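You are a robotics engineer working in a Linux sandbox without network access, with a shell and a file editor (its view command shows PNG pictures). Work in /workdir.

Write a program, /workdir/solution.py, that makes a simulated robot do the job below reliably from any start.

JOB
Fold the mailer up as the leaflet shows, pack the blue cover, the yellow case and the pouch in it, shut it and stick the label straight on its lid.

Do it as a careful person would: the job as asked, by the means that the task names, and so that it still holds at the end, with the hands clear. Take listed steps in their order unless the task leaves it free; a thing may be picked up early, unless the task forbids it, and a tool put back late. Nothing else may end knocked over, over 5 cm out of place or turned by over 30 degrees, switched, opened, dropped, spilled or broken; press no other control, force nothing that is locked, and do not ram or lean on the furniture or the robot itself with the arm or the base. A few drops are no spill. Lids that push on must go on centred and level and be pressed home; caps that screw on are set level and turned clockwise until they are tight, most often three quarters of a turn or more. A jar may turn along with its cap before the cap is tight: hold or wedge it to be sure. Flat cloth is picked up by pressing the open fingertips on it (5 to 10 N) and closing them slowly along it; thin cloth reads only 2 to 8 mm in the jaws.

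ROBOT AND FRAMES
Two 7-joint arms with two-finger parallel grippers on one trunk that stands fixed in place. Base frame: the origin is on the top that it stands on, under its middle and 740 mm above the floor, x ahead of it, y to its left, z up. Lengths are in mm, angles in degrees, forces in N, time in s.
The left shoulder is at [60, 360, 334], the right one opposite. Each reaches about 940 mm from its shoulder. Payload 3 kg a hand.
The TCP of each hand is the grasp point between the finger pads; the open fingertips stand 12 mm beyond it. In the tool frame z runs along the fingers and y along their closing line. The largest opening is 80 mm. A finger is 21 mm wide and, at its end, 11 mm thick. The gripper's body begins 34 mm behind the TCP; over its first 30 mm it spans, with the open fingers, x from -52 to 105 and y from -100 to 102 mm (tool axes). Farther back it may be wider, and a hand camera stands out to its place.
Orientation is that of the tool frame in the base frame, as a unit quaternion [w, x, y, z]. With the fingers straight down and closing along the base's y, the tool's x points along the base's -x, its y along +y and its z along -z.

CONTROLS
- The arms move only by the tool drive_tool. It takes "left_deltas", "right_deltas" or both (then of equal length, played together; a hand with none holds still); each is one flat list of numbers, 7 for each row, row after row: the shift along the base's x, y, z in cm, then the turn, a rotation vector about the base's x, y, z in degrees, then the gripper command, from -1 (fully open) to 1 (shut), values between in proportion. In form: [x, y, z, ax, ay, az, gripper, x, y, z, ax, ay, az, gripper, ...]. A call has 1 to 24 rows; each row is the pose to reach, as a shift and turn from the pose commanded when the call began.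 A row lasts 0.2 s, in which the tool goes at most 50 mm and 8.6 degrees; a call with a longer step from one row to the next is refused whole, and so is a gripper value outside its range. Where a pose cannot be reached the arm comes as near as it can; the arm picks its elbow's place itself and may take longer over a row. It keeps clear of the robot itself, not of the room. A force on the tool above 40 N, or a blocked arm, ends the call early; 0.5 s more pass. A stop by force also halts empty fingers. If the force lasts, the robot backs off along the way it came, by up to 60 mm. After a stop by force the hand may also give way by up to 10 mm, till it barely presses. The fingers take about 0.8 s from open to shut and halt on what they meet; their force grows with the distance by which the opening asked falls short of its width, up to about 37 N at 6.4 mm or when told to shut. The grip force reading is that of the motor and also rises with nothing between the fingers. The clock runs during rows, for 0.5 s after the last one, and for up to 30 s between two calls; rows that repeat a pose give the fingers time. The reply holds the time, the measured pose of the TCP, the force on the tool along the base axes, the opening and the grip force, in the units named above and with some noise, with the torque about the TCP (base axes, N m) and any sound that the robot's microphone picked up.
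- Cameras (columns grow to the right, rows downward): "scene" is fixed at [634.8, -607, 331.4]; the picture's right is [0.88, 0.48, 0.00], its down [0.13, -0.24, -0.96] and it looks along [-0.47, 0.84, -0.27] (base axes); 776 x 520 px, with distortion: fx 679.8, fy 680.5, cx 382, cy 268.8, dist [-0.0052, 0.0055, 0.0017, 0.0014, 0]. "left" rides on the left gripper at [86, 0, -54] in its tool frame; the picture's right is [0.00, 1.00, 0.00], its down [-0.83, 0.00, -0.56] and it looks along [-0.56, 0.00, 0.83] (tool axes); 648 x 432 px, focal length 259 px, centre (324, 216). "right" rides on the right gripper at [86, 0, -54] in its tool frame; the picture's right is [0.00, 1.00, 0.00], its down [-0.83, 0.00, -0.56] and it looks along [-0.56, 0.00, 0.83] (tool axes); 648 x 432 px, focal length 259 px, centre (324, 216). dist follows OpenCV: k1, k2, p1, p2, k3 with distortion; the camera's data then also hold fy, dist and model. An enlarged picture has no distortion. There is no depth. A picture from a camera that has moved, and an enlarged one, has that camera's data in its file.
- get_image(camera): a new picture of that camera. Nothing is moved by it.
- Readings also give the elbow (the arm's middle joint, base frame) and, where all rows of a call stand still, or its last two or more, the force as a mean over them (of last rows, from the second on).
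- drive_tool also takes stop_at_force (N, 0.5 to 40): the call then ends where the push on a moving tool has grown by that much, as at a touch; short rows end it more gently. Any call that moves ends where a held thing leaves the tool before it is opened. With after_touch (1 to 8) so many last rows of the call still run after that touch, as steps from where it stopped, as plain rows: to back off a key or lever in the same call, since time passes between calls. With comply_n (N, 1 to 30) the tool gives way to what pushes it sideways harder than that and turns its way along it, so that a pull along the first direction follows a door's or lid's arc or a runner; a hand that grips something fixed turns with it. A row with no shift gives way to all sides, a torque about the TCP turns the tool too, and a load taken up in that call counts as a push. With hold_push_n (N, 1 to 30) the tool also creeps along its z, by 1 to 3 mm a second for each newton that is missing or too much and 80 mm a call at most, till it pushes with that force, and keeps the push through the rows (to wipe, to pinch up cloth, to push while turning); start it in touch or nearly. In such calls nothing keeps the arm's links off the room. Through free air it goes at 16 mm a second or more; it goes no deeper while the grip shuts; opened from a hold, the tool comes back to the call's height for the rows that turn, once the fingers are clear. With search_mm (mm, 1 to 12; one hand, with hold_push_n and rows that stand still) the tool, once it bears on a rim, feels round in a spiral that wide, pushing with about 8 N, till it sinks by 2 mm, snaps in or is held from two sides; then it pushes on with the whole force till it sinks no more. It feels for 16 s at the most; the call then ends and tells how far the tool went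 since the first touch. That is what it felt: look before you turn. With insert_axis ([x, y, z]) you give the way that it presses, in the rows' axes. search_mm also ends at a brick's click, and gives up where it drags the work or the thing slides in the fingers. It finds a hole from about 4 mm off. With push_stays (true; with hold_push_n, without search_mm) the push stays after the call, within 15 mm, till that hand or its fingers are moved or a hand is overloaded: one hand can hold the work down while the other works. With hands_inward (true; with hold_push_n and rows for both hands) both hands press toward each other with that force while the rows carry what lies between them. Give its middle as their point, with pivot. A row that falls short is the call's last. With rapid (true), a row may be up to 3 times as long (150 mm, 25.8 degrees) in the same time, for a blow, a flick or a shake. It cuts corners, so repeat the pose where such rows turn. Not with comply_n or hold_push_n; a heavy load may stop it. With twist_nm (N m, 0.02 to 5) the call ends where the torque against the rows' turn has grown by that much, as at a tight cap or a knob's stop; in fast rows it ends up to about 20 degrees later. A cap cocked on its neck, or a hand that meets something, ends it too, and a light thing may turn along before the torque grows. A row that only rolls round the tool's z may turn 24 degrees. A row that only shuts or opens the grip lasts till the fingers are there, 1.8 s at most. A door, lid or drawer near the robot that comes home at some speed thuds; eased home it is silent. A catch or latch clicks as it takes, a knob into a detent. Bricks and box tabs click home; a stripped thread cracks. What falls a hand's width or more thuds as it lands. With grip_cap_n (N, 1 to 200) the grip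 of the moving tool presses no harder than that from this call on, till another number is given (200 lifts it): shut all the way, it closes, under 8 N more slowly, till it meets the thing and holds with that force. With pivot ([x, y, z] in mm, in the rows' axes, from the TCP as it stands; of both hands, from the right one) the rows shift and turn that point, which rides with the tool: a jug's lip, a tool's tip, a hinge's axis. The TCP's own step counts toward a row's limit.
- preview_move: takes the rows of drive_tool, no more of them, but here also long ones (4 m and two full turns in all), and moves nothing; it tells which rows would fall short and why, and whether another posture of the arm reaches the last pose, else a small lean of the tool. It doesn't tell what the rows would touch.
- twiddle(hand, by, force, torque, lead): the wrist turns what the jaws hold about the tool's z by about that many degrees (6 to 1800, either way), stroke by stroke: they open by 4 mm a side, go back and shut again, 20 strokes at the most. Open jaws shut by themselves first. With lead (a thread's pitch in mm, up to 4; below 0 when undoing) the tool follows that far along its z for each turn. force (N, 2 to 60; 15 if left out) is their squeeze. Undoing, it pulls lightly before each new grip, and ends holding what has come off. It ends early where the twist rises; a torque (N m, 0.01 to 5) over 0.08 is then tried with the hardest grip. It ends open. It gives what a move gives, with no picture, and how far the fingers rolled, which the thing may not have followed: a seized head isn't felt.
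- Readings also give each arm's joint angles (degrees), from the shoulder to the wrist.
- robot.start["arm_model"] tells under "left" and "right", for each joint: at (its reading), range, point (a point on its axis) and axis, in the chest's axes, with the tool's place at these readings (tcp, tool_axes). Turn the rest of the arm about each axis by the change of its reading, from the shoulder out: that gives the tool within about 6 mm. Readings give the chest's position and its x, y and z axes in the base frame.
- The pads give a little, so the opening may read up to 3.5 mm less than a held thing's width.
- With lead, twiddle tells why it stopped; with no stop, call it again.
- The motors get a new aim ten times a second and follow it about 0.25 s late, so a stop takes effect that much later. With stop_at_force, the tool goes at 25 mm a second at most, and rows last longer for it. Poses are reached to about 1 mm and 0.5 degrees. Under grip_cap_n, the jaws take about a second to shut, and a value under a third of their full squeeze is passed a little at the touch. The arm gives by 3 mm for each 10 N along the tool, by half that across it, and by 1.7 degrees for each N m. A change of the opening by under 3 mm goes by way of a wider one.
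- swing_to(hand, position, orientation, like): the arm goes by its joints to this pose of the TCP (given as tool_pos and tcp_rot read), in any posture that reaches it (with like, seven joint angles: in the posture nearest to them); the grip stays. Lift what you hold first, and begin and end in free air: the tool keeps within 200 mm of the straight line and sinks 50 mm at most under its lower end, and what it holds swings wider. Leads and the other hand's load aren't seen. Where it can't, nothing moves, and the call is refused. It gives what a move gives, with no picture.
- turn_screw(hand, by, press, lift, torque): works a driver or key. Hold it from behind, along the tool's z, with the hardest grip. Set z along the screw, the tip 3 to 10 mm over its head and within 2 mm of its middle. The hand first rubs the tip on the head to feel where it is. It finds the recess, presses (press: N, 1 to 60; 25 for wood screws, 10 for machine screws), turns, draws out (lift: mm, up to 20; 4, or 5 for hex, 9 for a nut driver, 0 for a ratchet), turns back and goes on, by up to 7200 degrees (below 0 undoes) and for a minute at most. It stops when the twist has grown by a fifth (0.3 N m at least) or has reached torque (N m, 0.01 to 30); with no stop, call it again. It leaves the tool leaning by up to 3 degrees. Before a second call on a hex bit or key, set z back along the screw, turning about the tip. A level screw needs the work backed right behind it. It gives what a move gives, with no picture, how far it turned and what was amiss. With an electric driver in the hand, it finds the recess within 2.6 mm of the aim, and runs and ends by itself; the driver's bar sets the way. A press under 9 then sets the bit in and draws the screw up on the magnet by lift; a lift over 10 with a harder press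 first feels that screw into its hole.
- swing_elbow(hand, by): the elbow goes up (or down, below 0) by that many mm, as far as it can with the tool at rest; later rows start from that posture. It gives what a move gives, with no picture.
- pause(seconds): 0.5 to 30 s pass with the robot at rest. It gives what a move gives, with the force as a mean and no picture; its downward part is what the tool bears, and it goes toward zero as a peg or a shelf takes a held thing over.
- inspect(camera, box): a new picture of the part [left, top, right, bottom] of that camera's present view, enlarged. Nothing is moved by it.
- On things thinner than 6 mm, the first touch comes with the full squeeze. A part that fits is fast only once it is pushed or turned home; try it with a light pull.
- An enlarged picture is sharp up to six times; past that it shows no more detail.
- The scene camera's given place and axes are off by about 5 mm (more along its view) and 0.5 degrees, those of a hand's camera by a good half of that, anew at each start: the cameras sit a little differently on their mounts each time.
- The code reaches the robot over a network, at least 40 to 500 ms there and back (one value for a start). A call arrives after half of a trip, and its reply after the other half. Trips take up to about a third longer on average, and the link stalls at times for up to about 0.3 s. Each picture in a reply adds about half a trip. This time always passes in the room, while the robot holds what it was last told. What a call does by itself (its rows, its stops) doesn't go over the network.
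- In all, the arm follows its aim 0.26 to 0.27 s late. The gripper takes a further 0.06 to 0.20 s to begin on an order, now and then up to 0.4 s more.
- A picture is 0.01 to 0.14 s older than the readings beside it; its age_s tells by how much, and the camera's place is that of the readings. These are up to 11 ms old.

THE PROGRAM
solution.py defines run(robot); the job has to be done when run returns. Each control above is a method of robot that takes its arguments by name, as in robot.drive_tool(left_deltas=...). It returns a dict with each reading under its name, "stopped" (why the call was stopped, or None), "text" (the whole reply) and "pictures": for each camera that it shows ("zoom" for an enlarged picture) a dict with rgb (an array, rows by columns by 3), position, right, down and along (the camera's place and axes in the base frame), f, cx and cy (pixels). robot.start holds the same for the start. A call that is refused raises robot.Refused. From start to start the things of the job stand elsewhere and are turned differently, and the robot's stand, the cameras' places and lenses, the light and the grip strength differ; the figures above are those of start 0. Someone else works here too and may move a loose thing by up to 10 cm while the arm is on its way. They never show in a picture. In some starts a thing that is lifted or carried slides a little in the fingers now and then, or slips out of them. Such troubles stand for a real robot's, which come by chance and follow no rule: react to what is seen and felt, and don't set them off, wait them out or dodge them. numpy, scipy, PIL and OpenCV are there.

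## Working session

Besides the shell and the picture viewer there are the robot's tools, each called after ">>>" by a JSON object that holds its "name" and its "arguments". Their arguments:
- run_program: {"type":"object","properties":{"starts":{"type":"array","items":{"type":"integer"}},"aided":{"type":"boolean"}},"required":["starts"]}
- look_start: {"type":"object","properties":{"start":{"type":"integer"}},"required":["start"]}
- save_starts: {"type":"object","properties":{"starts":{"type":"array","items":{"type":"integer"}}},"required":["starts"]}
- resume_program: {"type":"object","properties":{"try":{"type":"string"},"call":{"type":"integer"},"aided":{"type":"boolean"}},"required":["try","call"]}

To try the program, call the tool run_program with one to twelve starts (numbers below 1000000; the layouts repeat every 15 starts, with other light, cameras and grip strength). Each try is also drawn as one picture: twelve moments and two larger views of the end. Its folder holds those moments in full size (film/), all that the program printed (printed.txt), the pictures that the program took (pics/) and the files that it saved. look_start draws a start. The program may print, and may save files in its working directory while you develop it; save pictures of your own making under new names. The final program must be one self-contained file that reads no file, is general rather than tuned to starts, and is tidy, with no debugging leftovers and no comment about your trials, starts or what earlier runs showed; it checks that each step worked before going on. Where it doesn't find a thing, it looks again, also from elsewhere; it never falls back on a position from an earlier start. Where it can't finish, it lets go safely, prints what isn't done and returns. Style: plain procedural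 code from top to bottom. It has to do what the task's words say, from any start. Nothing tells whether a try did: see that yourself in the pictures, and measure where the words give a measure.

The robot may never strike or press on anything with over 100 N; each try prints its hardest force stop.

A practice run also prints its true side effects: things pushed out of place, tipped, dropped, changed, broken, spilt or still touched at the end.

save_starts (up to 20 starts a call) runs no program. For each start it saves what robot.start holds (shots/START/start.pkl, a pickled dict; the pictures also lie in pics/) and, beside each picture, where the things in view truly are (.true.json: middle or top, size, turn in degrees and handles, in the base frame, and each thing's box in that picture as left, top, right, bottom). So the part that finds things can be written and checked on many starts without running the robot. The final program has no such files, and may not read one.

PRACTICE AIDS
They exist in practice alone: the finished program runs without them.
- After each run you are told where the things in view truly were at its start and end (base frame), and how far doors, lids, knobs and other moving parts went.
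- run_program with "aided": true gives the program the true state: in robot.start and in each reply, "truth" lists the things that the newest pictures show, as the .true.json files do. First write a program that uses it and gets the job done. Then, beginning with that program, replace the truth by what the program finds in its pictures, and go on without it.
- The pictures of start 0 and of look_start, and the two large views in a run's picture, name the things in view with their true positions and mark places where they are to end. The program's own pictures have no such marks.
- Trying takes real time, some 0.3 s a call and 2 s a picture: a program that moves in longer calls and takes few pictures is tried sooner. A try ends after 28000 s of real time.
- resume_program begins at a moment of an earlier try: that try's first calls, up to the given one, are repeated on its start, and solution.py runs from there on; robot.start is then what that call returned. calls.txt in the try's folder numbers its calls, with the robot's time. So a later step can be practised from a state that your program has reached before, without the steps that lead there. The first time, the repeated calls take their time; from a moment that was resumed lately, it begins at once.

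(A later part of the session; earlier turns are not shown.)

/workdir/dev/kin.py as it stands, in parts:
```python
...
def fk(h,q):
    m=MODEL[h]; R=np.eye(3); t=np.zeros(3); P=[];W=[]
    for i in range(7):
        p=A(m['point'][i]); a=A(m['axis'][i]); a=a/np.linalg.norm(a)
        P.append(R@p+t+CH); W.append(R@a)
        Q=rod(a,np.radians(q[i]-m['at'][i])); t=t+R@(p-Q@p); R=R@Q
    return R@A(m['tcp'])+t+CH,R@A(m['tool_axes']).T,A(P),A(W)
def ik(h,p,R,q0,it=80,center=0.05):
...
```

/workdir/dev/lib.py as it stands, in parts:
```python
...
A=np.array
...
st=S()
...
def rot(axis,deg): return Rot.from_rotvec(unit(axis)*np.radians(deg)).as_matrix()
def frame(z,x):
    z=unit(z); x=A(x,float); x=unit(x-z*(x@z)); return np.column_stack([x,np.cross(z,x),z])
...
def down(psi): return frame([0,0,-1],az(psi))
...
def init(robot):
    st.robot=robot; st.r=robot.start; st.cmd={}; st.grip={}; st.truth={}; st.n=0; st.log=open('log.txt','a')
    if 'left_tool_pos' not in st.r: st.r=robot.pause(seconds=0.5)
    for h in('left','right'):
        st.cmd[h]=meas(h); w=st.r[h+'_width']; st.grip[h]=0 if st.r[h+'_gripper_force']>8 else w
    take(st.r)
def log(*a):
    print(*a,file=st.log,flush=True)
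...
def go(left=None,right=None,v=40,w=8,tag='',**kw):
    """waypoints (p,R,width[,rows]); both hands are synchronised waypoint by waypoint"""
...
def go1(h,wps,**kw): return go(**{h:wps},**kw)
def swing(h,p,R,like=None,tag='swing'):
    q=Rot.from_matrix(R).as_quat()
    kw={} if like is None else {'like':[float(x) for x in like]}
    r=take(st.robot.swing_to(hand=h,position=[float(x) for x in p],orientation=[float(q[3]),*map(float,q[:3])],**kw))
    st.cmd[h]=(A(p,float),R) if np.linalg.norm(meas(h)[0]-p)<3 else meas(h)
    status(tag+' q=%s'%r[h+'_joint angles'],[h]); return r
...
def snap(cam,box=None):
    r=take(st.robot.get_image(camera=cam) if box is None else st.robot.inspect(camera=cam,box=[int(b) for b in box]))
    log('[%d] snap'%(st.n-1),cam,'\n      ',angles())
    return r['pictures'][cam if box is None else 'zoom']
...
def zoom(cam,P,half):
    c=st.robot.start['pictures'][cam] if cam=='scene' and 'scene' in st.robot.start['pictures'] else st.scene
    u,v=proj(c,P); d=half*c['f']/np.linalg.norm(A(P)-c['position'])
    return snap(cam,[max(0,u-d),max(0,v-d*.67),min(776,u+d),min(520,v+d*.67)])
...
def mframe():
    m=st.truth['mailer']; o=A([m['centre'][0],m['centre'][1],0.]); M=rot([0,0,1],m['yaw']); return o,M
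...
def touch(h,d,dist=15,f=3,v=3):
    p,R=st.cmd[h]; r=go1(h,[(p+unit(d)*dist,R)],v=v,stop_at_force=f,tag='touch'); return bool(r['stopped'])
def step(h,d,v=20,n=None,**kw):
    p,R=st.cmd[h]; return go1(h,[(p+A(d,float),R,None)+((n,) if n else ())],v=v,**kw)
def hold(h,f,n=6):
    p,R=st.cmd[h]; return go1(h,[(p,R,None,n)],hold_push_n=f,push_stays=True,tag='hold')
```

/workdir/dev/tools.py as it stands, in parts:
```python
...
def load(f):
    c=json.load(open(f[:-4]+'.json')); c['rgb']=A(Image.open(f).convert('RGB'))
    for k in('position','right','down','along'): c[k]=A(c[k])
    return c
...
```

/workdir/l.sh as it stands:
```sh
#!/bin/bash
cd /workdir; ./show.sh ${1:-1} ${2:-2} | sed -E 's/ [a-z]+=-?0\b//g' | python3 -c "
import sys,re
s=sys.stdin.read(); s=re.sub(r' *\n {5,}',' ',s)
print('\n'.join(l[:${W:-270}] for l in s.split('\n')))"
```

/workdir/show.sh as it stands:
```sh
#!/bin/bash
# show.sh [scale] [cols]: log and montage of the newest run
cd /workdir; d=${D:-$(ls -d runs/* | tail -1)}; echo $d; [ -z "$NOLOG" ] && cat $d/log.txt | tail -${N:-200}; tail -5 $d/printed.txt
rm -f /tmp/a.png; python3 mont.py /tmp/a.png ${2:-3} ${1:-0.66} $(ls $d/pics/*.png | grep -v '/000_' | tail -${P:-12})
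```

```bash
cd /workdir; cat >> dev/lib.py <<'E'
def sd(a): return np.sin(np.radians(a))
def cd(a): return np.cos(np.radians(a))
def slerp(R0,R1,t): return Rot.from_rotvec(Rot.from_matrix(R1@R0.T).as_rotvec()*np.clip(t,0,1)).as_matrix()@R0
def slide(h,o,M,poses,n=None,**kw):
    """carry the blank at (o,M), held by h, through (x,y,yaw) poses"""
    p,R=st.cmd[h]; pl=M.T@(p-o); Rl=M.T@R; cur=A([o[0],o[1],np.degrees(np.arctan2(M[1,0],M[0,0]))]); w=[]
    for q in poses:
        q=A(q,float); d=q-cur; d[2]=(d[2]+180)%360-180; k=int(max(np.linalg.norm(d[:2])/15,abs(d[2])/4))+1
        for i in range(1,k+1):
            c=cur+d*i/k; Mi=rot(Z,c[2]); w.append((A([c[0],c[1],0])+Mi@pl,Mi@Rl,None,1))
        cur=cur+d
    go1(h,w,tag='slide',**kw); return A([cur[0],cur[1],0]),rot(Z,cur[2])
def joints(h): return np.round(st.r[h+'_joint angles']).astype(int).tolist()
E
cat > solution.py <<'E'
import sys; sys.path.insert(0,'/workdir/dev')
from lib import *
def run(robot):
    init(robot); st.scene=robot.start['pictures']['scene']
    o,M=mframe(); X,Y,Z=M.T
    go(right=[(A([400,-150,300]),down(180),0)])
    z=Y*cd(40)+X*sd(40); R=frame(z,-np.cross(Z,z)); p=o-70*X-114*Y+1.5*Z
    log(R[:,0])
    if R[0,0]<0: R=R@rot(Z,180)
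    swing('left',p-80*z+120*Z+A([40,0,0]),R,like=[59,60,-28,86,7,118,67] if R[:,0]@np.cross(Z,z)>0 else [36,60,-2,86,-8,118,-96])
    go(left=[(p-50*z+A([20,0,0]),R,30),(p-30*z,R,30)]); go(left=[(p,R,30)],v=10); go(left=[(p,R,0,3)])
    o,M=slide('left',o,M,[(290,264,91),(305,320,175)]); X,Y,Z=M.T
    log(joints('left')); snap('scene')
    p,R=st.cmd['left']
    go(left=[(p,R,40,3),(p-40*R[:,2]+A([30,0,0]),R),(p-40*R[:,2]+A([40,0,150]),R)])
    o,M=mframe(); X,Y,Z=M.T
    R=frame(-Z*cd(25)+sd(25)*Y,-Y); p=o+20*X-45*Y+18.3*Z-5*Y
    swing('left',p+100*Z+A([30,0,0]),R,like=[1,13,-6,166,80,29,-180])
    go(left=[(p+25*Z,R,60),(p+6*Z,R,60)]); touch('left',-Z,v=2); hold('left',20)
    log(joints('left')); snap('scene')
E
sed -i "s/    if R\[0,0\]<0: R=R@rot(Z,180)//; s/^    log(R\[:,0\])//" solution.py; python3 -c "
import numpy as np
z=np.array([-.77,.64,0]);print(-np.cross([0,0,1],z))"
```

```text
[ 0.64  0.77 -0.  ]
```

```bash
cd /workdir; sed -i "s/p=o-70\*X-114\*Y/p=o-95*X-114*Y/" solution.py
```

```text
(no output)
```

>>> {"name": "run_program", "arguments": {"starts": [11], "aided": true}}

```text
start 11: the program ran to its end; ended at 27 s after 14 calls; force stops 0; side effects: order box is still touched; picture: runs/018_start11/film.png
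truly, at the start (base frame, mm): mailer middle [254.0, 264.0, 2.0], turned 91.0 degrees; blue cover middle [135.0, -120.0, 14.0], turned 88.0 degrees; mailer inside top [250.0, 263.0, 3.0], turned 91.0 degrees; yellow case middle [212.0, -122.0, 14.0], turned 88.0 degrees; pouch middle [285.0, -124.0, 14.0], turned 88.0 degrees; label middle [233.0, 601.0, 75.0], turned 101.0 degrees; mailer right front ear middle [341.0, 397.0, 2.0], turned to -0.0 degrees (shut 90.0, open 0.0); mailer right inner wall middle [250.0, 473.0, 2.0], turned to 0.0 degrees (shut 90.0, open 0.0); mailer right wall top middle [251.0, 438.0, 2.0], turned to 0.0 degrees (shut 90.0, open 0.0); mailer right outer wall middle [251.0, 403.0, 2.0], turned to -0.0 degrees (shut 90.0, open 0.0); mailer front wall middle [345.0, 265.0, 2.0], turned to -0.0 degrees (shut 90.0, open 0.0); label feeder middle [196.0, 594.0, 38.0], turned 101.0 degrees; mailer left front ear middle [346.0, 134.0, 2.0], turned to -0.0 degrees (shut 90.0, open 0.0); mailer right back ear middle [162.0, 393.0, 2.0], turned to 0.0 degrees (shut 90.0, open 0.0)
truly, at the end (base frame, mm): mailer middle [306.0, 318.0, 2.0], turned 175.0 degrees; blue cover middle [135.0, -120.0, 14.0], turned 88.0 degrees; mailer inside top [305.0, 314.0, 3.0], turned 175.0 degrees; yellow case middle [212.0, -122.0, 14.0], turned 88.0 degrees; pouch middle [285.0, -124.0, 14.0], turned 88.0 degrees; label middle [233.0, 601.0, 75.0], turned 101.0 degrees; mailer front wall middle [313.0, 408.0, 2.0], turned to 0.2 degrees (shut 90.0, open 0.0); mailer right front ear middle [182.0, 418.0, 2.0], turned to 0.1 degrees (shut 90.0, open 0.0); mailer right outer wall middle [166.0, 330.0, 2.0], turned to 0.0 degrees (shut 90.0, open 0.0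); mailer back wall middle [299.0, 228.0, 2.0], turned to -0.1 degrees (shut 90.0, open 0.0); mailer left front ear middle [444.0, 397.0, 2.0], turned to 0.5 degrees (shut 90.0, open 0.0); mailer right wall top middle [132.0, 332.0, 2.0], turned to 0.0 degrees (shut 90.0, open 0.0); mailer left outer wall middle [445.0, 307.0, 2.0], turned to 0.2 degrees (shut 90.0, open 0.0); mailer right back ear middle [168.0, 240.0, 2.0], turned to 0.1 degrees (shut 90.0, open 0.0); mailer right inner wall middle [97.0, 335.0, 2.0], turned to 0.0 degrees (shut 90.0, open 0.0); mailer left wall top middle [480.0, 304.0, 2.0], turned to -0.0 degrees (shut 90.0, open 0.0)
truly, parts that move: mailer right front ear turns from 90 (shut) to 0 (open) degrees: -0 at the start, -0 to 0.1 on the way, 0.1 at the end; mailer right inner wall turns from 90 (shut) to 0 (open) degrees: 0 at the start, 0 to 0 on the way, 0 at the end; mailer right wall top turns from 90 (shut) to 0 (open) degrees: 0 at the start, 0 to 0 on the way, 0 at the end; mailer right outer wall turns from 90 (shut) to 0 (open) degrees: -0 at the start, -0.1 to -0 on the way, 0 at the end; mailer front wall turns from 90 (shut) to 0 (open) degrees: -0 at the start, -0.8 to 0.2 on the way, 0.2 at the end; mailer left front ear turns from 90 (shut) to 0 (open) degrees: -0 at the start, -0 to 0.6 on the way, 0.5 at the end; mailer right back ear turns from 90 (shut) to 0 (open) degrees: 0 at the start, 0 to 0.1 on the way, 0.1 at the end; mailer left inner wall turns from 90 (shut) to 0 (open) degrees: 0 at the start, 0 to 0 on the way, -0 at the end
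```

```bash
cd /workdir; ./l.sh 0.8 2
```

```text
runs/018_start11
[1 t2]  | L [449.7, 480.9, 300.8] F[0.2, -0.4, -0.1] w79.8 | R [401.3, -148.9, 301.7] F[-0.6, 0.0, -0.2] w0.1 M[254, 264, 2] y91 t0
[2 t6] swing q=[39.0, 68.5, -8.4, 59.1, -5.2, 141.9, -102.1] | L [471.5, 119.9, 121.0] F[-0.4, -0.3, -0.4] w79.8 M[254, 264, 2] y91 t0
[3 t7]  | L [393.1, 152.3, -0.0] F[0.1, -0.5, -0.6] w29.6 | R [401.7, -148.4, 301.8] F[0.2, -0.2, -0.4] w0.1 M[254, 264, 2] y91 t0
[4 t9]  | L [369.9, 171.0, 0.9] F[-0.4, 0.0, -1.3] w29.6 | R [401.6, -148.4, 301.7] F[-0.9, -0.2, -0.8] w0.1 M[254, 264, 2] y91 t0
[5 t10]  | L [370.5, 171.0, 1.5] F[0.4, -0.1, 1.8] w2.9 | R [401.7, -148.5, 301.8] F[-0.0, -0.0, -0.1] w0.1 M[255, 263, 2] y91 t0 fw=-1
[6 t16] slide | L [415.8, 414.8, 1.6] F[-0.3, -0.5, 0.2] w2.9 | R [401.6, -148.5, 301.8] F[0.2, -0.3, 0.1] w0.1 M[305, 316, 2] y172 t0
[7 t16] slide | L [409.6, 424.8, 1.2] F[0.6, -0.6, 1.8] w2.9 | R [401.7, -148.7, 301.8] F[0.0, -0.2, -0.6] w0.1 M[306, 319, 2] y175 t0 lfe=1
[0, 66, -25, 95, 37, 120, -97]
[8] snap scene M[306, 319, 2] y175 t0 lfe=1
[9 t19]  | L [478.2, 454.6, 153.3] F[0.1, 0.1, -0.9] w39.7 | R [401.7, -148.5, 301.8] F[0.0, 0.0, 0.1] w0.1 M[306, 319, 2] y175 t0
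[10 t22] swing q=[-25.6, -16.4, 16.8, 173.3, 48.8, 40.1, -147.4] | L [320.5, 370.8, 118.8] F[0.0, -0.1, 0.4] w39.7 M[306, 319, 2] y175 t0
[11 t24]  | L [292.8, 371.8, 25.4] F[-0.8, -0.3, -0.4] w59.8 | R [401.7, -148.6, 301.7] F[0.1, -0.3, -1.1] w0.1 M[306, 319, 2] y175 t0
[12 t26] touch | L [291.7, 371.5, 18.3] F[-0.4, 0.4, 0.6] w59.8 | R [401.7, -148.5, 301.7] F[-1.0, -1.2, 0.2] w0.1 STOP:touch M[306, 319, 2] y175 t0
   resync left [ 0.  -0.3 -0.5]
[13 t27] hold | L [291.7, 371.2, 17.8] F[0.4, 5.2, 18.7] w59.8 | R [401.6, -148.6, 301.8] F[-0.2, 0.1, -0.1] w0.1 M[306, 318, 2] y175 t0
[-22, 12, 17, 168, 77, 21, -178]
[14] snap scene M[306, 318, 2] y175 t0
```

View /tmp/a.png

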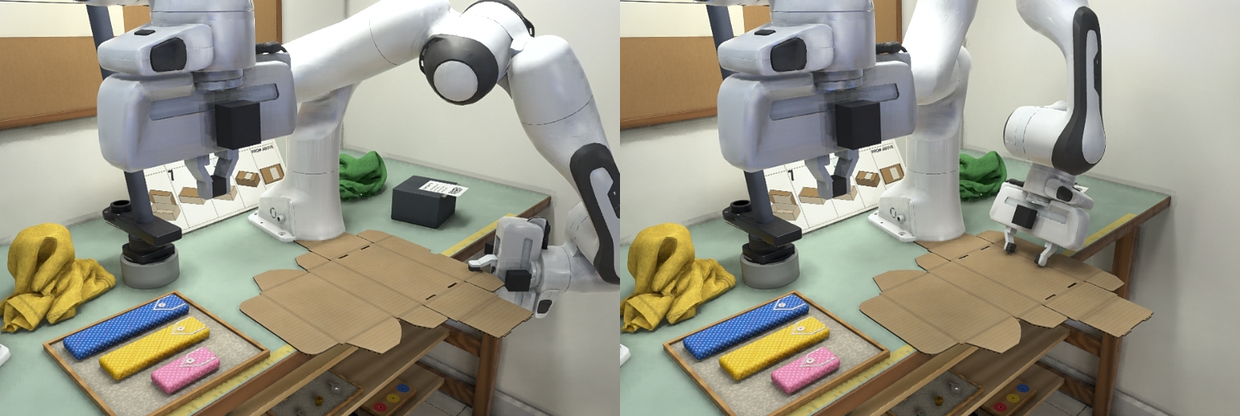

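```bash
cd /workdir; cat >> dev/lib.py <<'E'
import pickle
def scene_of(s): return pickle.load(open('/workdir/shots/%d/start.pkl'%s,'rb'))['pictures']['scene']
def tipwp(T,R,w=None,n=None): return (T-12*R[:,2],R,w)+((n,) if n else ())
E
cat > solution.py <<'E'
import sys; sys.path.insert(0,'/workdir/dev')
from lib import *
def run(robot):
    init(robot); st.scene=scene_of(11)
    o,M=mframe(); X,Y,Z=M.T
    R1=frame(X-.25*Z,Z); R2=frame(-Y*cd(35)-Z*sd(35),Z)
    def P(x,r,t): return o+x*X+59*Y+1.5*Z+r*(Y*cd(t)+Z*sd(t))
    swing('right',P(-230,131,0)+100*Z,R1,like=[38,77,1,55,43,109,33])
    go(right=[tipwp(P(-185,131,-15),R1,0),tipwp(P(-118,131,-15),R1)],v=25)
    go(right=[tipwp(P(-118,131,t),R1) for t in range(-10,36,5)],v=12,tag='35')
    go(right=[tipwp(P(-118+(t-35)*.8,131,t),slerp(R1,R2,(t-35)/55)) for t in range(40,91,5)],v=12,tag='90')
    log(joints('right')); snap('scene')
    def C(t): return tipwp(P(-40,48,t)+1.5*(Y*sd(t)-Z*cd(t))+10.5*R2[:,0],R2)
    go(right=[C(80)],v=15,tag='down')
    for a,b in((85,121),(125,146),(150,166)):
        go(right=[C(t) for t in range(a,b,5)],v=8,tag=str(b))
    log(joints('right')); zoom('scene',o+60*Z,250)
    go(right=[C(t) for t in range(160,59,-10)],v=15,tag='back')
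    step('right',150*Y+20*Z); zoom('scene',o+60*Z,250)
E
```

```text
(no output)
```

>>> {"name": "resume_program", "arguments": {"try": "018_start11", "call": 13, "aided": true}}

```text
start 11: the program crashed; ended at 28 s after 1 calls; force stops 0; side effects: order box is still touched; picture: runs/019_start11/film.png
truly, at the start (base frame, mm): mailer middle [254.0, 264.0, 2.0], turned 91.0 degrees; blue cover middle [135.0, -120.0, 14.0], turned 88.0 degrees; mailer inside top [250.0, 263.0, 3.0], turned 91.0 degrees; yellow case middle [212.0, -122.0, 14.0], turned 88.0 degrees; pouch middle [285.0, -124.0, 14.0], turned 88.0 degrees; label middle [233.0, 601.0, 75.0], turned 101.0 degrees; mailer right front ear middle [341.0, 397.0, 2.0], turned to -0.0 degrees (shut 90.0, open 0.0); mailer right inner wall middle [250.0, 473.0, 2.0], turned to 0.0 degrees (shut 90.0, open 0.0); mailer right wall top middle [251.0, 438.0, 2.0], turned to 0.0 degrees (shut 90.0, open 0.0); mailer right outer wall middle [251.0, 403.0, 2.0], turned to -0.0 degrees (shut 90.0, open 0.0); mailer front wall middle [345.0, 265.0, 2.0], turned to -0.0 degrees (shut 90.0, open 0.0); label feeder middle [196.0, 594.0, 38.0], turned 101.0 degrees; mailer left front ear middle [346.0, 134.0, 2.0], turned to -0.0 degrees (shut 90.0, open 0.0); mailer right back ear middle [162.0, 393.0, 2.0], turned to 0.0 degrees (shut 90.0, open 0.0)
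truly, at the end (base frame, mm): mailer middle [306.0, 319.0, 2.0], turned 175.0 degrees; blue cover middle [135.0, -120.0, 14.0], turned 88.0 degrees; mailer inside top [306.0, 315.0, 3.0], turned 175.0 degrees; yellow case middle [212.0, -122.0, 14.0], turned 88.0 degrees; pouch middle [285.0, -124.0, 14.0], turned 88.0 degrees; label middle [233.0, 601.0, 75.0], turned 101.0 degrees; mailer front wall middle [313.0, 409.0, 2.0], turned to 0.2 degrees (shut 90.0, open 0.0); mailer right front ear middle [182.0, 418.0, 2.0], turned to 0.1 degrees (shut 90.0, open 0.0); mailer right outer wall middle [166.0, 330.0, 2.0], turned to -0.0 degrees (shut 90.0, open 0.0); mailer back wall middle [299.0, 229.0, 2.0], turned to -0.1 degrees (shut 90.0, open 0.0); mailer left front ear middle [444.0, 397.0, 2.0], turned to 0.4 degrees (shut 90.0, open 0.0); mailer right wall top middle [132.0, 333.0, 2.0], turned to 0.0 degrees (shut 90.0, open 0.0); mailer left outer wall middle [446.0, 308.0, 2.0], turned to 0.2 degrees (shut 90.0, open 0.0); mailer right back ear middle [168.0, 240.0, 2.0], turned to 0.0 degrees (shut 90.0, open 0.0); mailer right inner wall middle [97.0, 335.0, 2.0], turned to 0.0 degrees (shut 90.0, open 0.0); mailer left wall top middle [480.0, 305.0, 2.0], turned to 0.0 degrees (shut 90.0, open 0.0)
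truly, parts that move: mailer right front ear turns from 90 (shut) to 0 (open) degrees: -0 at the start, -0 to 0.1 on the way, 0.1 at the end; mailer right inner wall turns from 90 (shut) to 0 (open) degrees: 0 at the start, 0 to 0 on the way, 0 at the end; mailer right wall top turns from 90 (shut) to 0 (open) degrees: 0 at the start, 0 to 0 on the way, 0 at the end; mailer right outer wall turns from 90 (shut) to 0 (open) degrees: -0 at the start, -0.4 to -0 on the way, -0 at the end; mailer front wall turns from 90 (shut) to 0 (open) degrees: -0 at the start, -0.9 to 0.2 on the way, 0.2 at the end; mailer left front ear turns from 90 (shut) to 0 (open) degrees: -0 at the start, -0 to 0.6 on the way, 0.4 at the end; mailer right back ear turns from 90 (shut) to 0 (open) degrees: 0 at the start, 0 to 0 on the way, 0 at the end; mailer left inner wall turns from 90 (shut) to 0 (open) degrees: 0 at the start, 0 to 0 on the way, -0 at the end
Traceback (most recent call last):
  File "solution.py", line 8, in run
    swing('right',P(-230,131,0)+100*Z,R1,like=[38,77,1,55,43,109,33])
    ~~~~~^^^^^^^^^^^^^^^^^^^^^^^^^^^^^^^^^^^^^^^^^^^^^^^^^^^^^^^^^^^^
  File "/workdir/dev/lib.py", line 88, in swing
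    r=take(st.robot.swing_to(hand=h,position=[float(x) for x in p],orientation=[float(q[3]),*map(float,q[:3])],**kw))
           ~~~~~~~~~~~~~~~~~^^^^^^^^^^^^^^^^^^^^^^^^^^^^^^^^^^^^^^^^^^^^^^^^^^^^^^^^^^^^^^^^^^^^^^^^^^^^^^^^^^^^^^^^
Refused: it found no way there; nothing moved
```

```bash
cd /workdir; ./l.sh 0.66 3
```

```text
runs/019_start11
    return self._answer() ~~~~~~~~~~~~^^
Refused: it found no way there; nothing moved
ls: cannot access 'runs/019_start11/pics/*.png': No such file or directory
Traceback (most recent call last):
  File "/workdir/mont.py", line 11, in <module>
    mont(sys.argv[4:],sys.argv[1],int(sys.argv[2]),float(sys.argv[3]))
    ~~~~^^^^^^^^^^^^^^^^^^^^^^^^^^^^^^^^^^^^^^^^^^^^^^^^^^^^^^^^^^^^^^
  File "/workdir/mont.py", line 6, in mont
    w=max(i.width for i in ims);h=max(i.height for i in ims)
ValueError: max() iterable argument is empty
```

View /tmp/a.png

```text
The path /tmp/a.png does not exist. Please provide a valid path.
```

```bash
cd /workdir; sed -i "s/    swing('right',P(-230,131,0)+100\*Z,R1,like=.*/    go(right=[(P(-230,131,0)+100*Z,R1)])/" solution.py
```

```text
(no output)
```

>>> {"name": "resume_program", "arguments": {"try": "018_start11", "call": 13, "aided": true}}

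```text
start 11: the program ran to its end; ended at 54 s after 13 calls; force stops 0; side effects: order box is still touched; picture: runs/020_start11/film.png
truly, at the start (base frame, mm): mailer middle [254.0, 264.0, 2.0], turned 91.0 degrees; blue cover middle [135.0, -120.0, 14.0], turned 88.0 degrees; mailer inside top [250.0, 263.0, 3.0], turned 91.0 degrees; yellow case middle [212.0, -122.0, 14.0], turned 88.0 degrees; pouch middle [285.0, -124.0, 14.0], turned 88.0 degrees; label middle [233.0, 601.0, 75.0], turned 101.0 degrees; mailer right front ear middle [341.0, 397.0, 2.0], turned to -0.0 degrees (shut 90.0, open 0.0); mailer right inner wall middle [250.0, 473.0, 2.0], turned to 0.0 degrees (shut 90.0, open 0.0); mailer right wall top middle [251.0, 438.0, 2.0], turned to 0.0 degrees (shut 90.0, open 0.0); mailer right outer wall middle [251.0, 403.0, 2.0], turned to -0.0 degrees (shut 90.0, open 0.0); mailer front wall middle [345.0, 265.0, 2.0], turned to -0.0 degrees (shut 90.0, open 0.0); label feeder middle [196.0, 594.0, 38.0], turned 101.0 degrees; mailer left front ear middle [346.0, 134.0, 2.0], turned to -0.0 degrees (shut 90.0, open 0.0); mailer right back ear middle [162.0, 393.0, 2.0], turned to 0.0 degrees (shut 90.0, open 0.0)
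truly, at the end (base frame, mm): mailer middle [306.0, 318.0, 2.0], turned 175.0 degrees; blue cover middle [135.0, -120.0, 14.0], turned 88.0 degrees; mailer inside top [305.0, 314.0, 3.0], turned 175.0 degrees; yellow case middle [212.0, -122.0, 14.0], turned 88.0 degrees; pouch middle [285.0, -124.0, 14.0], turned 88.0 degrees; label middle [233.0, 601.0, 75.0], turned 101.0 degrees; mailer front wall middle [313.0, 408.0, 2.0], turned to 0.2 degrees (shut 90.0, open 0.0); mailer tuck flap middle [284.0, 54.0, 2.0], turned to 0.0 degrees (shut 90.0, open 0.0); mailer lid middle [291.0, 139.0, 2.0], turned to -0.0 degrees (shut 90.0, open 0.0); mailer right front ear middle [182.0, 418.0, 2.0], turned to 0.1 degrees (shut 90.0, open 0.0); mailer left lid wing middle [409.0, 129.0, -8.0], turned to -24.2 degrees (shut 90.0, open 0.0); mailer right outer wall middle [166.0, 330.0, 2.0], turned to -0.0 degrees (shut 90.0, open 0.0); mailer back wall middle [298.0, 228.0, 2.0], turned to -0.0 degrees (shut 90.0, open 0.0); mailer left front ear middle [444.0, 397.0, 2.0], turned to 0.4 degrees (shut 90.0, open 0.0); mailer right wall top middle [131.0, 333.0, 2.0], turned to 0.0 degrees (shut 90.0, open 0.0); mailer left outer wall middle [445.0, 307.0, 2.0], turned to 0.1 degrees (shut 90.0, open 0.0)
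truly, parts that move: mailer right front ear turns from 90 (shut) to 0 (open) degrees: -0 at the start, -0 to 0.1 on the way, 0.1 at the end; mailer right inner wall turns from 90 (shut) to 0 (open) degrees: 0 at the start, 0 to 0 on the way, 0 at the end; mailer right wall top turns from 90 (shut) to 0 (open) degrees: 0 at the start, 0 to 0 on the way, 0 at the end; mailer right outer wall turns from 90 (shut) to 0 (open) degrees: -0 at the start, -0 to -0 on the way, -0 at the end; mailer front wall turns from 90 (shut) to 0 (open) degrees: -0 at the start, -0 to 0.2 on the way, 0.2 at the end; mailer left front ear turns from 90 (shut) to 0 (open) degrees: -0 at the start, -0 to 0.4 on the way, 0.4 at the end; mailer right back ear turns from 90 (shut) to 0 (open) degrees: 0 at the start, 0 to 0 on the way, 0 at the end; mailer back wall turns from 90 (shut) to 0 (open) degrees: -0.1 at the start, -0.1 to -0 on the way, -0 at the end
```

```bash
cd /workdir; ./l.sh 0.66 3
```

```text
runs/020_start11
   resync right [-11.8 -24.1  17.7]
[1 t30]  | L [291.7, 370.6, 17.8] F[1.1, 3.0, 20.0] w59.6 | R [506.8, 85.6, 119.2] F[0.3, 0.8, 0.4] w0.0 right hand out of reach, approached as far as the arm can:row 10 (row 10: the arm is stretched; short by 33.0 mm and 7.0 degrees) M[306, 319, 2] y175 t0
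   resync right [ 84.5 -36.5 137.8]
[2 t32]  | L [291.7, 370.6, 17.8] F[-0.3, 2.6, 19.4] w59.6 | R [503.5, 86.4, 108.3] F[1.0, -0.4, 0.0] w0.0 right hand out of reach, approached as far as the arm can:row 1 (row 1: the arm is stretched; short by 11.0 mm and 1.0 degrees) M[306, 319, 2] y175 t0
[3 t37] 35 | L [291.6, 370.4, 17.8] F[-1.0, 3.9, 19.3] w59.6 | R [420.8, 141.7, 80.4] F[-0.4, 0.5, 0.5] w0.0 M[306, 319, 2] y175 t0 llw=-24
[4 t42] 90 | L [291.6, 370.3, 17.8] F[0.1, 2.5, 19.5] w59.6 | R [372.9, 243.0, 140.0] F[0.0, 0.1, -0.1] w0.0 M[306, 318, 2] y175 t0
[41, 34, 24, 107, 128, 14, 26]
[5] snap scene M[306, 318, 2] y175 t0
[6 t44] down | L [291.6, 370.2, 17.8] F[-0.2, 2.9, 19.8] w59.6 | R [339.7, 241.6, 65.6] F[0.4, -0.2, 0.6] w0.0 M[306, 318, 2] y175 t0 llw=-24
[7 t46] 121 | L [291.6, 370.2, 17.8] F[-0.3, 2.7, 19.7] w59.6 | R [342.5, 274.4, 60.0] F[-0.2, 0.0, 0.1] w0.0 M[306, 318, 2] y175 t0
[8 t47] 146 | L [291.6, 370.2, 17.8] F[-0.7, 2.9, 21.0] w59.6 | R [343.4, 291.5, 46.6] F[0.0, 0.0, 0.4] w0.0 M[306, 318, 2] y175 t0
[9 t49] 166 | L [291.6, 370.2, 17.8] F[0.2, 2.9, 18.8] w59.6 | R [344.5, 298.4, 30.2] F[-0.8, -0.3, -0.3] w0.0 M[306, 318, 2] y175 t0
[52, 52, 17, 92, 141, 16, 14]
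[10] snap scene M[306, 318, 2] y175 t0
[11 t52] back | L [291.9, 370.2, 17.7] F[-0.5, 2.8, 18.9] w59.6 | R [339.3, 228.5, 58.9] F[1.0, 0.2, 0.2] w0.0 M[306, 318, 2] y175 t0 llw=-24
[12 t54]  | L [291.9, 370.2, 17.7] F[0.1, 3.2, 20.7] w59.6 | R [323.7, 76.7, 78.9] F[-0.2, 0.1, 0.1] w0.0 M[306, 318, 2] y175 t0 llw=-24
[13] snap scene M[306, 318, 2] y175 t0 llw=-24
```

View /tmp/a.png

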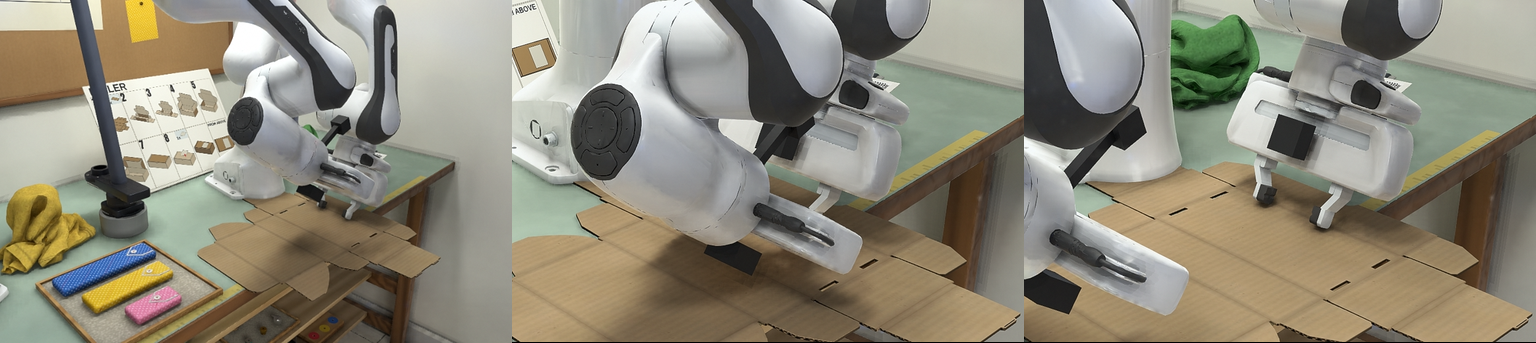

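```bash
cd /workdir; cat >> dev/kin.py <<'E'
def follow(h,q,poses,verbose=False):
    """IK continuation; returns joints, worst error, least margin"""
    q=A(q,float); we=0; wm=999; out=[]
    for p,R in poses:
        q,e,m=ik(h,A(p,float),R,q,it=25,center=0.02); we=max(we,e); wm=min(wm,m); out.append((q,e,m))
    return q,we,wm,out
class Fake:
    """kinematic stand-in for the robot: reports reach trouble only"""
    class Refused(Exception): pass
    def __init__(s,ql=None,qr=None,truth=None):
        s.q={'left':A(ql if ql is not None else [-34.8,-31,4.3,160.4,2.8,50.5,-33.]),'right':A(qr if qr is not None else [39.5,26.2,4.2,93.5,-2.1,60.4,44.4])}
        s.c={h:fk(h,s.q[h])[:2] for h in s.q}; s.w={'left':80,'right':80}; s.truth=truth or []; s.start=s.reply()
    def reply(s,**x):
        r={'time':0,'stopped':None,'truth':s.truth,**x}
        for h in s.q:
            p,R=s.c[h]; qq=Rot.from_matrix(R).as_quat()
            r.update({h+'_tool_pos':p.tolist(),h+'_tcp_rot':[qq[3],*qq[:3]],h+'_wrist_force':[0,0,0],h+'_moment':[0,0,0],h+'_width':s.w[h],h+'_gripper_force':0,h+'_joint angles':s.q[h].round().tolist()})
        return r
    def drive_tool(s,**k):
        x={}
        for h in s.q:
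            d=k.get(h+'_deltas')
            if not d: continue
            d=A(d).reshape(-1,7); p0,R0=s.c[h]
            P=[(p0+10*r[:3],Rot.from_rotvec(np.radians(r[3:6])).as_matrix()@R0) for r in d]
            s.q[h],e,m,_=follow(h,s.q[h],P); s.c[h]=P[-1]; s.w[h]=40*(1-d[-1,6])
            x['IK'+h[0]]='%s err%.0f margin%.0f q%s'%('BAD' if e>2 or m<3 else '',e,m,s.q[h].round().astype(int).tolist())
        return s.reply(**x)
    def swing_to(s,hand,position,orientation,like=None):
        o=orientation; R=Rot.from_quat([*o[1:],o[0]]).as_matrix()
        s.q[hand],e,m=ik(hand,A(position),R,like if like else s.q[hand]); s.c[hand]=(A(position),R)
        return s.reply(IK='%s err%.0f margin%.0f'%('BAD' if e>2 else '',e,m))
    def pause(s,**k): return s.reply()
    def get_image(s,camera): return s.reply(pictures={camera:None})
    def inspect(s,**k): return s.reply(pictures={'zoom':None})
E
cat > dry.py <<'E'
# dry.py x y yaw ql qr : kinematic dry run of solution.py
import sys,os,json,runpy; sys.path.insert(0,'/workdir/dev'); import kin
os.makedirs('/tmp/dry',exist_ok=True); os.chdir('/tmp/dry'); open('log.txt','w').close()
a=sys.argv[1:]; q=[json.loads(x) for x in a[3:]]+[None,None]
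runpy.run_path('/workdir/solution.py')['run'](kin.Fake(q[0],q[1],[{'name':'mailer','centre':[float(a[0]),float(a[1]),2],'yaw':float(a[2]),'tilt':0}]))
import re
for l in open('log.txt'):
    if 'IK' in l: print(l.split('|')[0],l[l.index('IK'):].strip())
E
cat > solution.py <<'E'
import sys; sys.path.insert(0,'/workdir/dev')
from lib import *
def run(robot):
    init(robot); st.scene=scene_of(11)
    o,M=mframe(); X,Y,Z=M.T
    def aim(a,p): return frame((X*cd(a)-Y*sd(a))*cd(p)-Z*sd(p),Z)
    R1=aim(20,35); R2=aim(90,22); R3=aim(90,35)
    def P(x,r,t): return o+x*X+59*Y+1.5*Z+r*(Y*cd(t)+Z*sd(t))
    go(right=[tipwp(P(-172,135,0)+60*Z,R1,0)])
    go(right=[tipwp(P(-172,135,-15),R1),tipwp(P(-128,135,-15),R1)],v=25)
    go(right=[tipwp(P(-128,135,t),R1) for t in range(-10,36,5)],v=12,tag='35')
    go(right=[tipwp(P(-128,135,t),slerp(R1,R2,(t-35)/55)) for t in range(40,91,5)],v=12,tag='90')
    log(joints('right')); snap('scene')
    def C(t):
        R=slerp(R2,R3,(t-100)/40); return tipwp(P(-40,48,t)+1.5*(Y*sd(t)-Z*cd(t))+10.5*R[:,0]*np.clip((t-80)/40,0,1),R)
    go(right=[tipwp(P(-80,125,88),R2),C(85)],v=15,tag='down')
    for a,b in((90,121),(125,146),(150,166)):
        go(right=[C(t) for t in range(a,b,5)],v=8,tag=str(b))
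    log(joints('right')); zoom('scene',o+60*Z,250)
    go(right=[C(t) for t in range(160,59,-10)],v=15,tag='back')
    step('right',120*Y+20*Z); zoom('scene',o+60*Z,250)
E
python3 dry.py 306 319 175 "[-22,12,17,168,77,21,-178]"
```

```text
Traceback (most recent call last):
  File "/workdir/dry.py", line 5, in <module>
    runpy.run_path('/workdir/solution.py')['run'](kin.Fake(q[0],q[1],[{'name':'mailer','centre':[float(a[0]),float(a[1]),2],'yaw':float(a[2]),'tilt':0}]))
    ~~~~~~~~~~~~~~~~~~~~~~~~~~~~~~~~~~~~~~~~~~~~~^^^^^^^^^^^^^^^^^^^^^^^^^^^^^^^^^^^^^^^^^^^^^^^^^^^^^^^^^^^^^^^^^^^^^^^^^^^^^^^^^^^^^^^^^^^^^^^^^^^^^^^^^
  File "/workdir/solution.py", line 19, in run
    log(joints('right')); zoom('scene',o+60*Z,250)
                          ~~~~^^^^^^^^^^^^^^^^^^^^
  File "/workdir/dev/lib.py", line 101, in zoom
    c=st.robot.start['pictures'][cam] if cam=='scene' and 'scene' in st.robot.start['pictures'] else st.scene
                                                                     ~~~~~~~~~~~~~~^^^^^^^^^^^^
KeyError: 'pictures'
```

```bash
cd /workdir; sed -i "s/'scene' in st.robot.start\['pictures'\] else/'scene' in st.robot.start.get('pictures',{}) else/" dev/lib.py; python3 dry.py 306 319 175 "[-22,12,17,168,77,21,-178]"
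```

```text
[1 t0]   IKr: err0 margin48 q[30, 51, 8, 86, 41, 79, 40]
[2 t0]   IKr: err0 margin35 q[35, 59, 5, 87, 46, 72, 33]
[3 t0] 35  IKr: err0 margin42 q[38, 47, 2, 91, 48, 78, 39]
[4 t0] 90  IKr: err0 margin35 q[32, 37, 25, 108, 129, 30, 19]
[6 t0] down  IKr: err0 margin18 q[37, 44, 24, 112, 146, 37, 0]
[7 t0] 121  IKr: err0 margin18 q[46, 45, 20, 103, 145, 26, 7]
[8 t0] 146  IKr: err0 margin20 q[57, 48, 11, 96, 139, 19, 20]
[9 t0] 166  IKr: err0 margin25 q[60, 50, 7, 94, 139, 20, 23]
[11 t0] back  IKr: err0 margin17 q[43, 41, 16, 117, 146, 43, 4]
[12 t0]   IKr: err0 margin18 q[25, 30, 25, 138, 140, 49, 0]
```

>>> {"name": "resume_program", "arguments": {"try": "018_start11", "call": 13, "aided": true}}

```text
start 11: the program ran to its end; ended at 51 s after 13 calls; force stops 5, the hardest at 47 N; side effects: none; picture: runs/021_start11/film.png
truly, at the start (base frame, mm): mailer middle [254.0, 264.0, 2.0], turned 91.0 degrees; blue cover middle [135.0, -120.0, 14.0], turned 88.0 degrees; mailer inside top [250.0, 263.0, 3.0], turned 91.0 degrees; yellow case middle [212.0, -122.0, 14.0], turned 88.0 degrees; pouch middle [285.0, -124.0, 14.0], turned 88.0 degrees; label middle [233.0, 601.0, 75.0], turned 101.0 degrees; mailer right front ear middle [341.0, 397.0, 2.0], turned to -0.0 degrees (shut 90.0, open 0.0); mailer right inner wall middle [250.0, 473.0, 2.0], turned to 0.0 degrees (shut 90.0, open 0.0); mailer right wall top middle [251.0, 438.0, 2.0], turned to 0.0 degrees (shut 90.0, open 0.0); mailer right outer wall middle [251.0, 403.0, 2.0], turned to -0.0 degrees (shut 90.0, open 0.0); mailer front wall middle [345.0, 265.0, 2.0], turned to -0.0 degrees (shut 90.0, open 0.0); label feeder middle [196.0, 594.0, 38.0],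 turned 101.0 degrees; mailer left front ear middle [346.0, 134.0, 2.0], turned to -0.0 degrees (shut 90.0, open 0.0); mailer right back ear middle [162.0, 393.0, 2.0], turned to 0.0 degrees (shut 90.0, open 0.0)
truly, at the end (base frame, mm): mailer middle [251.0, 360.0, 4.0], turned 178.0 degrees; blue cover middle [135.0, -120.0, 14.0], turned 88.0 degrees; mailer inside top [251.0, 356.0, 6.0], turned 178.0 degrees; yellow case middle [212.0, -122.0, 14.0], turned 88.0 degrees; pouch middle [285.0, -124.0, 14.0], turned 88.0 degrees; label middle [233.0, 601.0, 75.0], turned 101.0 degrees; mailer front wall middle [255.0, 450.0, 6.0], turned to 3.2 degrees (shut 90.0, open 0.0); mailer left lid wing middle [358.0, 206.0, 84.0], turned to 51.4 degrees (shut 90.0, open 0.0); mailer tuck flap middle [244.0, 131.0, 120.0], turned to -0.3 degrees (shut 90.0, open 0.0); mailer left outer wall middle [391.0, 354.0, 0.0], turned to 0.0 degrees (shut 90.0, open 0.0); mailer back wall middle [248.0, 275.0, 22.0], turned to 33.8 degrees (shut 90.0, open 0.0); mailer lid middle [246.0, 201.0, 72.0], turned to 0.4 degrees (shut 90.0, open 0.0); mailer left front ear middle [386.0, 443.0, 3.0], turned to 1.1 degrees (shut 90.0, open 0.0); mailer left back ear middle [379.0, 270.0, 18.0], turned to 0.2 degrees (shut 90.0, open 0.0); mailer left wall top middle [426.0, 352.0, 0.0], turned to -0.0 degrees (shut 90.0, open 0.0); mailer left inner wall middle [460.0, 351.0, -1.0], turned to -0.0 degrees (shut 90.0, open 0.0)
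truly, parts that move: mailer right front ear turns from 90 (shut) to 0 (open) degrees: -0 at the start, -0 to 0.7 on the way, 0.7 at the end; mailer right inner wall turns from 90 (shut) to 0 (open) degrees: 0 at the start, 0 to 0 on the way, 0 at the end; mailer right wall top turns from 90 (shut) to 0 (open) degrees: 0 at the start, 0 to 0 on the way, 0 at the end; mailer right outer wall turns from 90 (shut) to 0 (open) degrees: -0 at the start, -0 to 2.1 on the way, 0.2 at the end; mailer front wall turns from 90 (shut) to 0 (open) degrees: -0 at the start, -0 to 14.1 on the way, 3.2 at the end; mailer left front ear turns from 90 (shut) to 0 (open) degrees: -0 at the start, -0 to 1.2 on the way, 1.1 at the end; mailer right back ear turns from 90 (shut) to 0 (open) degrees: 0 at the start, 0 to 0 on the way, 0 at the end; mailer back wall turns from 90 (shut) to 0 (open) degrees: -0.1 at the start, -0.1 to 72.7 on the way, 33.8 at the end
```

```bash
cd /workdir; ./l.sh 0.66 3
```

```text
runs/021_start11
[1 t30]  | L [291.7, 370.6, 17.8] F[0.6, 2.9, 20.9] w59.6 | R [468.0, 106.9, 68.3] F[0.3, 1.0, 0.7] w0.0 M[306, 319, 2] y175 t0
[2 t32]  | L [291.6, 370.5, 17.8] F[-0.4, 3.1, 20.6] w59.6 | R [425.3, 114.7, -27.4] F[-0.3, -1.2, 0.5] w0.0 M[306, 319, 2] y175 t0
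[3 t34] 35 | L [291.4, 371.0, 18.6] F[-0.5, 4.7, 20.9] w59.6 | R [426.7, 133.6, 84.7] F[0.6, -2.5, -0.9] w0.0 M[306, 320, 16] y175 t14 bw=11 fw=14 llw=19 l=6 row=2
[4 t37] 90 | L [291.4, 370.9, 18.5] F[-0.4, 3.8, 19.1] w59.6 | R [428.7, 236.8, 140.0] F[1.8, -2.3, -0.4] w0.0 M[306, 320, 14] y175 t12 bw=67 fw=12 llw=36 l=8 row=2
[32, 37, 26, 108, 130, 30, 18]
[5] snap scene M[306, 320, 14] y175 t12 bw=67 fw=12 llw=36 l=8 row=2
[6 t39] down | L [289.3, 370.2, 19.2] F[2.3, 2.9, 6.1] w59.5 | R [394.1, 229.0, 124.0] F[9.7, -1.8, 0.4] w0.0 STOP:stopped in row 7 (right hand): the force on the tool passed its limit at 45 N (the readings are from after the stop); the commanded pose is now the me M[29
[7 t41] 121 | L [288.9, 371.9, 20.8] F[0.2, -0.5, 0.6] w59.8 | R [391.3, 229.0, 108.4] F[9.1, -3.1, 0.5] w0.0 STOP:stopped in row 6 (right hand): the force on the tool passed its limit at 45 N (the readings are from after the stop); the commanded pose is now the me M[29
[8 t43] 146 | L [289.2, 372.3, 21.3] F[-0.7, 0.0, 0.7] w59.8 | R [384.7, 246.0, 98.5] F[0.2, -1.2, -0.5] w0.0 STOP:stopped in row 6 (right hand): the force on the tool passed its limit at 47 N (the readings are from after the stop); the commanded pose is now the me M[27
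[9 t46] 166 | L [289.1, 373.5, 21.5] F[0.1, 2.4, 0.4] w59.9 | R [360.8, 290.9, 50.9] F[4.8, -2.8, 2.2] w0.0 STOP:stopped in row 14 (right hand): the force on the tool passed its limit at 42 N (the readings are from after the stop); the commanded pose is now the m M[234,
[40, 52, 28, 94, 131, 14, 17]
[10] snap scene M[234, 401, 6] y-168 t2 bw=59 fw=3 lfe=1 llw=51 low=2 l=-1
[11 t49] back | L [289.7, 373.2, 23.2] F[-1.4, 0.5, 1.7] w59.9 | R [347.3, 241.5, 57.7] F[3.9, -1.2, 1.2] w0.0 STOP:stopped in row 11 (left hand): the force on the tool passed its limit at 40 N (the readings are from after the stop); the commanded pose is now the me M[2
[12 t51]  | L [289.8, 373.1, 23.6] F[-0.3, 0.8, 0.4] w59.8 | R [335.0, 120.6, 78.4] F[-0.5, -0.2, 0.5] w0.0 M[251, 360, 4] y178 t1 bw=34 fw=3 lfe=1 llw=51
[13] snap scene M[251, 360, 4] y178 t1 bw=34 fw=3 lfe=1 llw=51
```

View /tmp/a.png

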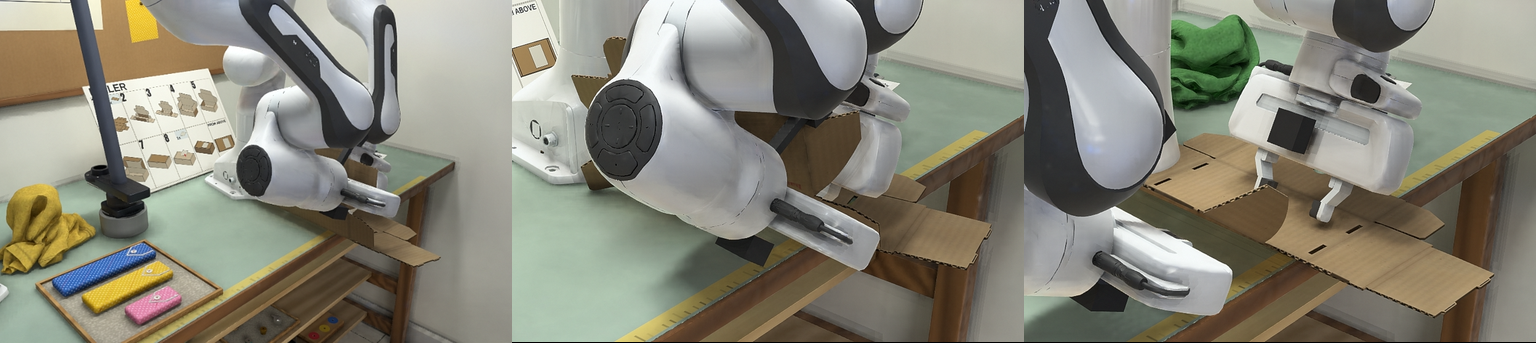

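```bash
cd /workdir; cat > solution.py <<'E'
import sys; sys.path.insert(0,'/workdir/dev')
from lib import *
def run(robot):
    init(robot); st.scene=robot.start.get('pictures',{}).get('scene') or scene_of(11)
    o,M=mframe(); X,Y,Z=M.T
    go(right=[(A([400,-150,300]),down(180),0)])
    z=Y*cd(45)+X*sd(45); R=frame(z,-np.cross(Z,z)); p=o-95*X-114*Y+1.5*Z
    swing('left',p-80*z+120*Z+A([40,0,0]),R,like=[36,60,-2,86,-8,118,-96])
    go(left=[(p-50*z+A([20,0,0]),R,30),(p-30*z,R,30)]); go(left=[(p,R,30)],v=10); go(left=[(p,R,0,3)])
    o,M=slide('left',o,M,[(290,264,91),(315,335,180)]); X,Y,Z=M.T
    p,R=st.cmd['left']
    go(left=[(p,R,40,3),(p-40*R[:,2]+A([30,0,0]),R),(p-40*R[:,2]+A([40,0,150]),R)])
    R=frame(-Z*cd(28)+sd(28)*Y,-Y); p=o+20*X-36*Y+18.5*Z
    swing('left',p+100*Z+A([30,0,0]),R,like=[1,13,-6,166,80,29,-180])
    go(left=[(p-25*R[:,2],R,60),(p-6*R[:,2],R,60)]); touch('left',R[:,2],v=2); hold('left',25)
    def aim(p): return frame(-Y*cd(p)-Z*sd(p),Z)
    def P(x,r,t): return o+x*X+59*Y+1.5*Z+r*(Y*cd(t)+Z*sd(t))
    R1=aim(55)
    go(right=[tipwp(P(-62,258,0)+80*Z,R1,0)])
    go(right=[tipwp(P(-62,258,0)-4*Z,R1)],v=20); go(right=[tipwp(P(-62,240,0)-4*Z,R1),tipwp(P(-62,222,2),R1)],v=6)
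    go(right=[tipwp(P(-62+t*.3,215,t),aim(np.interp(t,[10,60],[55,22]))) for t in range(5,51,5)],v=20,tag='50')
    go(right=[tipwp(P(-62+t*.3,215,t),aim(np.interp(t,[10,60],[55,22]))) for t in range(55,96,5)],v=20,tag='95')
    log(joints('right')); snap('scene')
    def C(t):
        R=aim(np.interp(t,[100,140],[22,35])); return tipwp(P(-30,48,t)+1.5*(Y*sd(t)-Z*cd(t))+10.5*R[:,0]*np.clip((t-90)/40,0,1),R)
    go(right=[C(92)],v=15,tag='down')
    for a,b in((95,121),(125,146),(150,161)):
        go(right=[C(t) for t in range(a,b,5)],v=8,tag=str(b))
    log(joints('right')); zoom('scene',o+60*Z,250)
    go(right=[C(t) for t in range(150,59,-10)],v=15,tag='back')
    step('right',120*Y+20*Z); zoom('scene',o+60*Z,250)
E
python3 dry.py 254 264 91 | cut -c1-120
```

```text
[1 t0]   IKr: err0 margin26 q[31, -24, 1, 148, 1, 56, 31]
[2 t0] swing q=[37.0, 67.0, -2.0, 61.0, -12.0, 141.0, -101.0]  IK: err0 margin32
[3 t0]   IKl: err0 margin24 q[37, 68, 1, 80, -9, 121, -94]
[4 t0]   IKl: err0 margin32 q[35, 64, 1, 89, -9, 116, -93]
[5 t0]   IKl: err0 margin35 q[35, 64, 2, 89, -9, 116, -93]
[6 t0] slide  IKl: err0 margin29 q[-19, 64, -3, 91, 19, 115, -84]
[7 t0] slide  IKl: err0 margin36 q[-24, 62, -3, 94, 22, 113, -84]
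[8 t0]   IKl: err0 margin28 q[-30, 51, 3, 87, 22, 129, -73]
[9 t0] swing q=[-0.0, -15.0, -13.0, 174.0, 43.0, 36.0, -141.0]  IK: err0 margin0
[10 t0]   IKl:BAD err0 margin1 q[6, 11, -14, 168, 81, 31, -177]
[11 t0] touch  IKl: err0 margin7 q[4, 15, -9, 166, 86, 30, -181]
[12 t0] hold  IKl: err0 margin8 q[2, 15, -7, 166, 86, 30, -181]
[13 t0]   IKr: err0 margin24 q[32, 17, 18, 140, 99, 18, 42]
[14 t0]   IKr: err0 margin36 q[36, 31, 13, 132, 115, 19, 23]
[15 t0]   IKr: err0 margin43 q[41, 31, 11, 129, 113, 18, 29]
[16 t0] 50  IKr: err0 margin39 q[34, 15, 19, 134, 123, 36, 27]
[17 t0] 95  IKr: err0 margin35 q[39, 28, 27, 109, 129, 24, 26]
[19 t0] down  IKr: err0 margin27 q[38, 47, 25, 106, 137, 34, 6]
[20 t0] 121  IKr: err0 margin27 q[43, 49, 24, 98, 134, 23, 12]
[21 t0] 146  IKr: err0 margin31 q[51, 52, 19, 91, 127, 16, 24]
[22 t0] 161  IKr: err0 margin37 q[53, 53, 17, 89, 127, 16, 25]
[24 t0] back  IKr: err0 margin27 q[37, 45, 23, 111, 137, 38, 5]
[25 t0]   IKr: err0 margin28 q[19, 34, 30, 132, 131, 45, 2]
```

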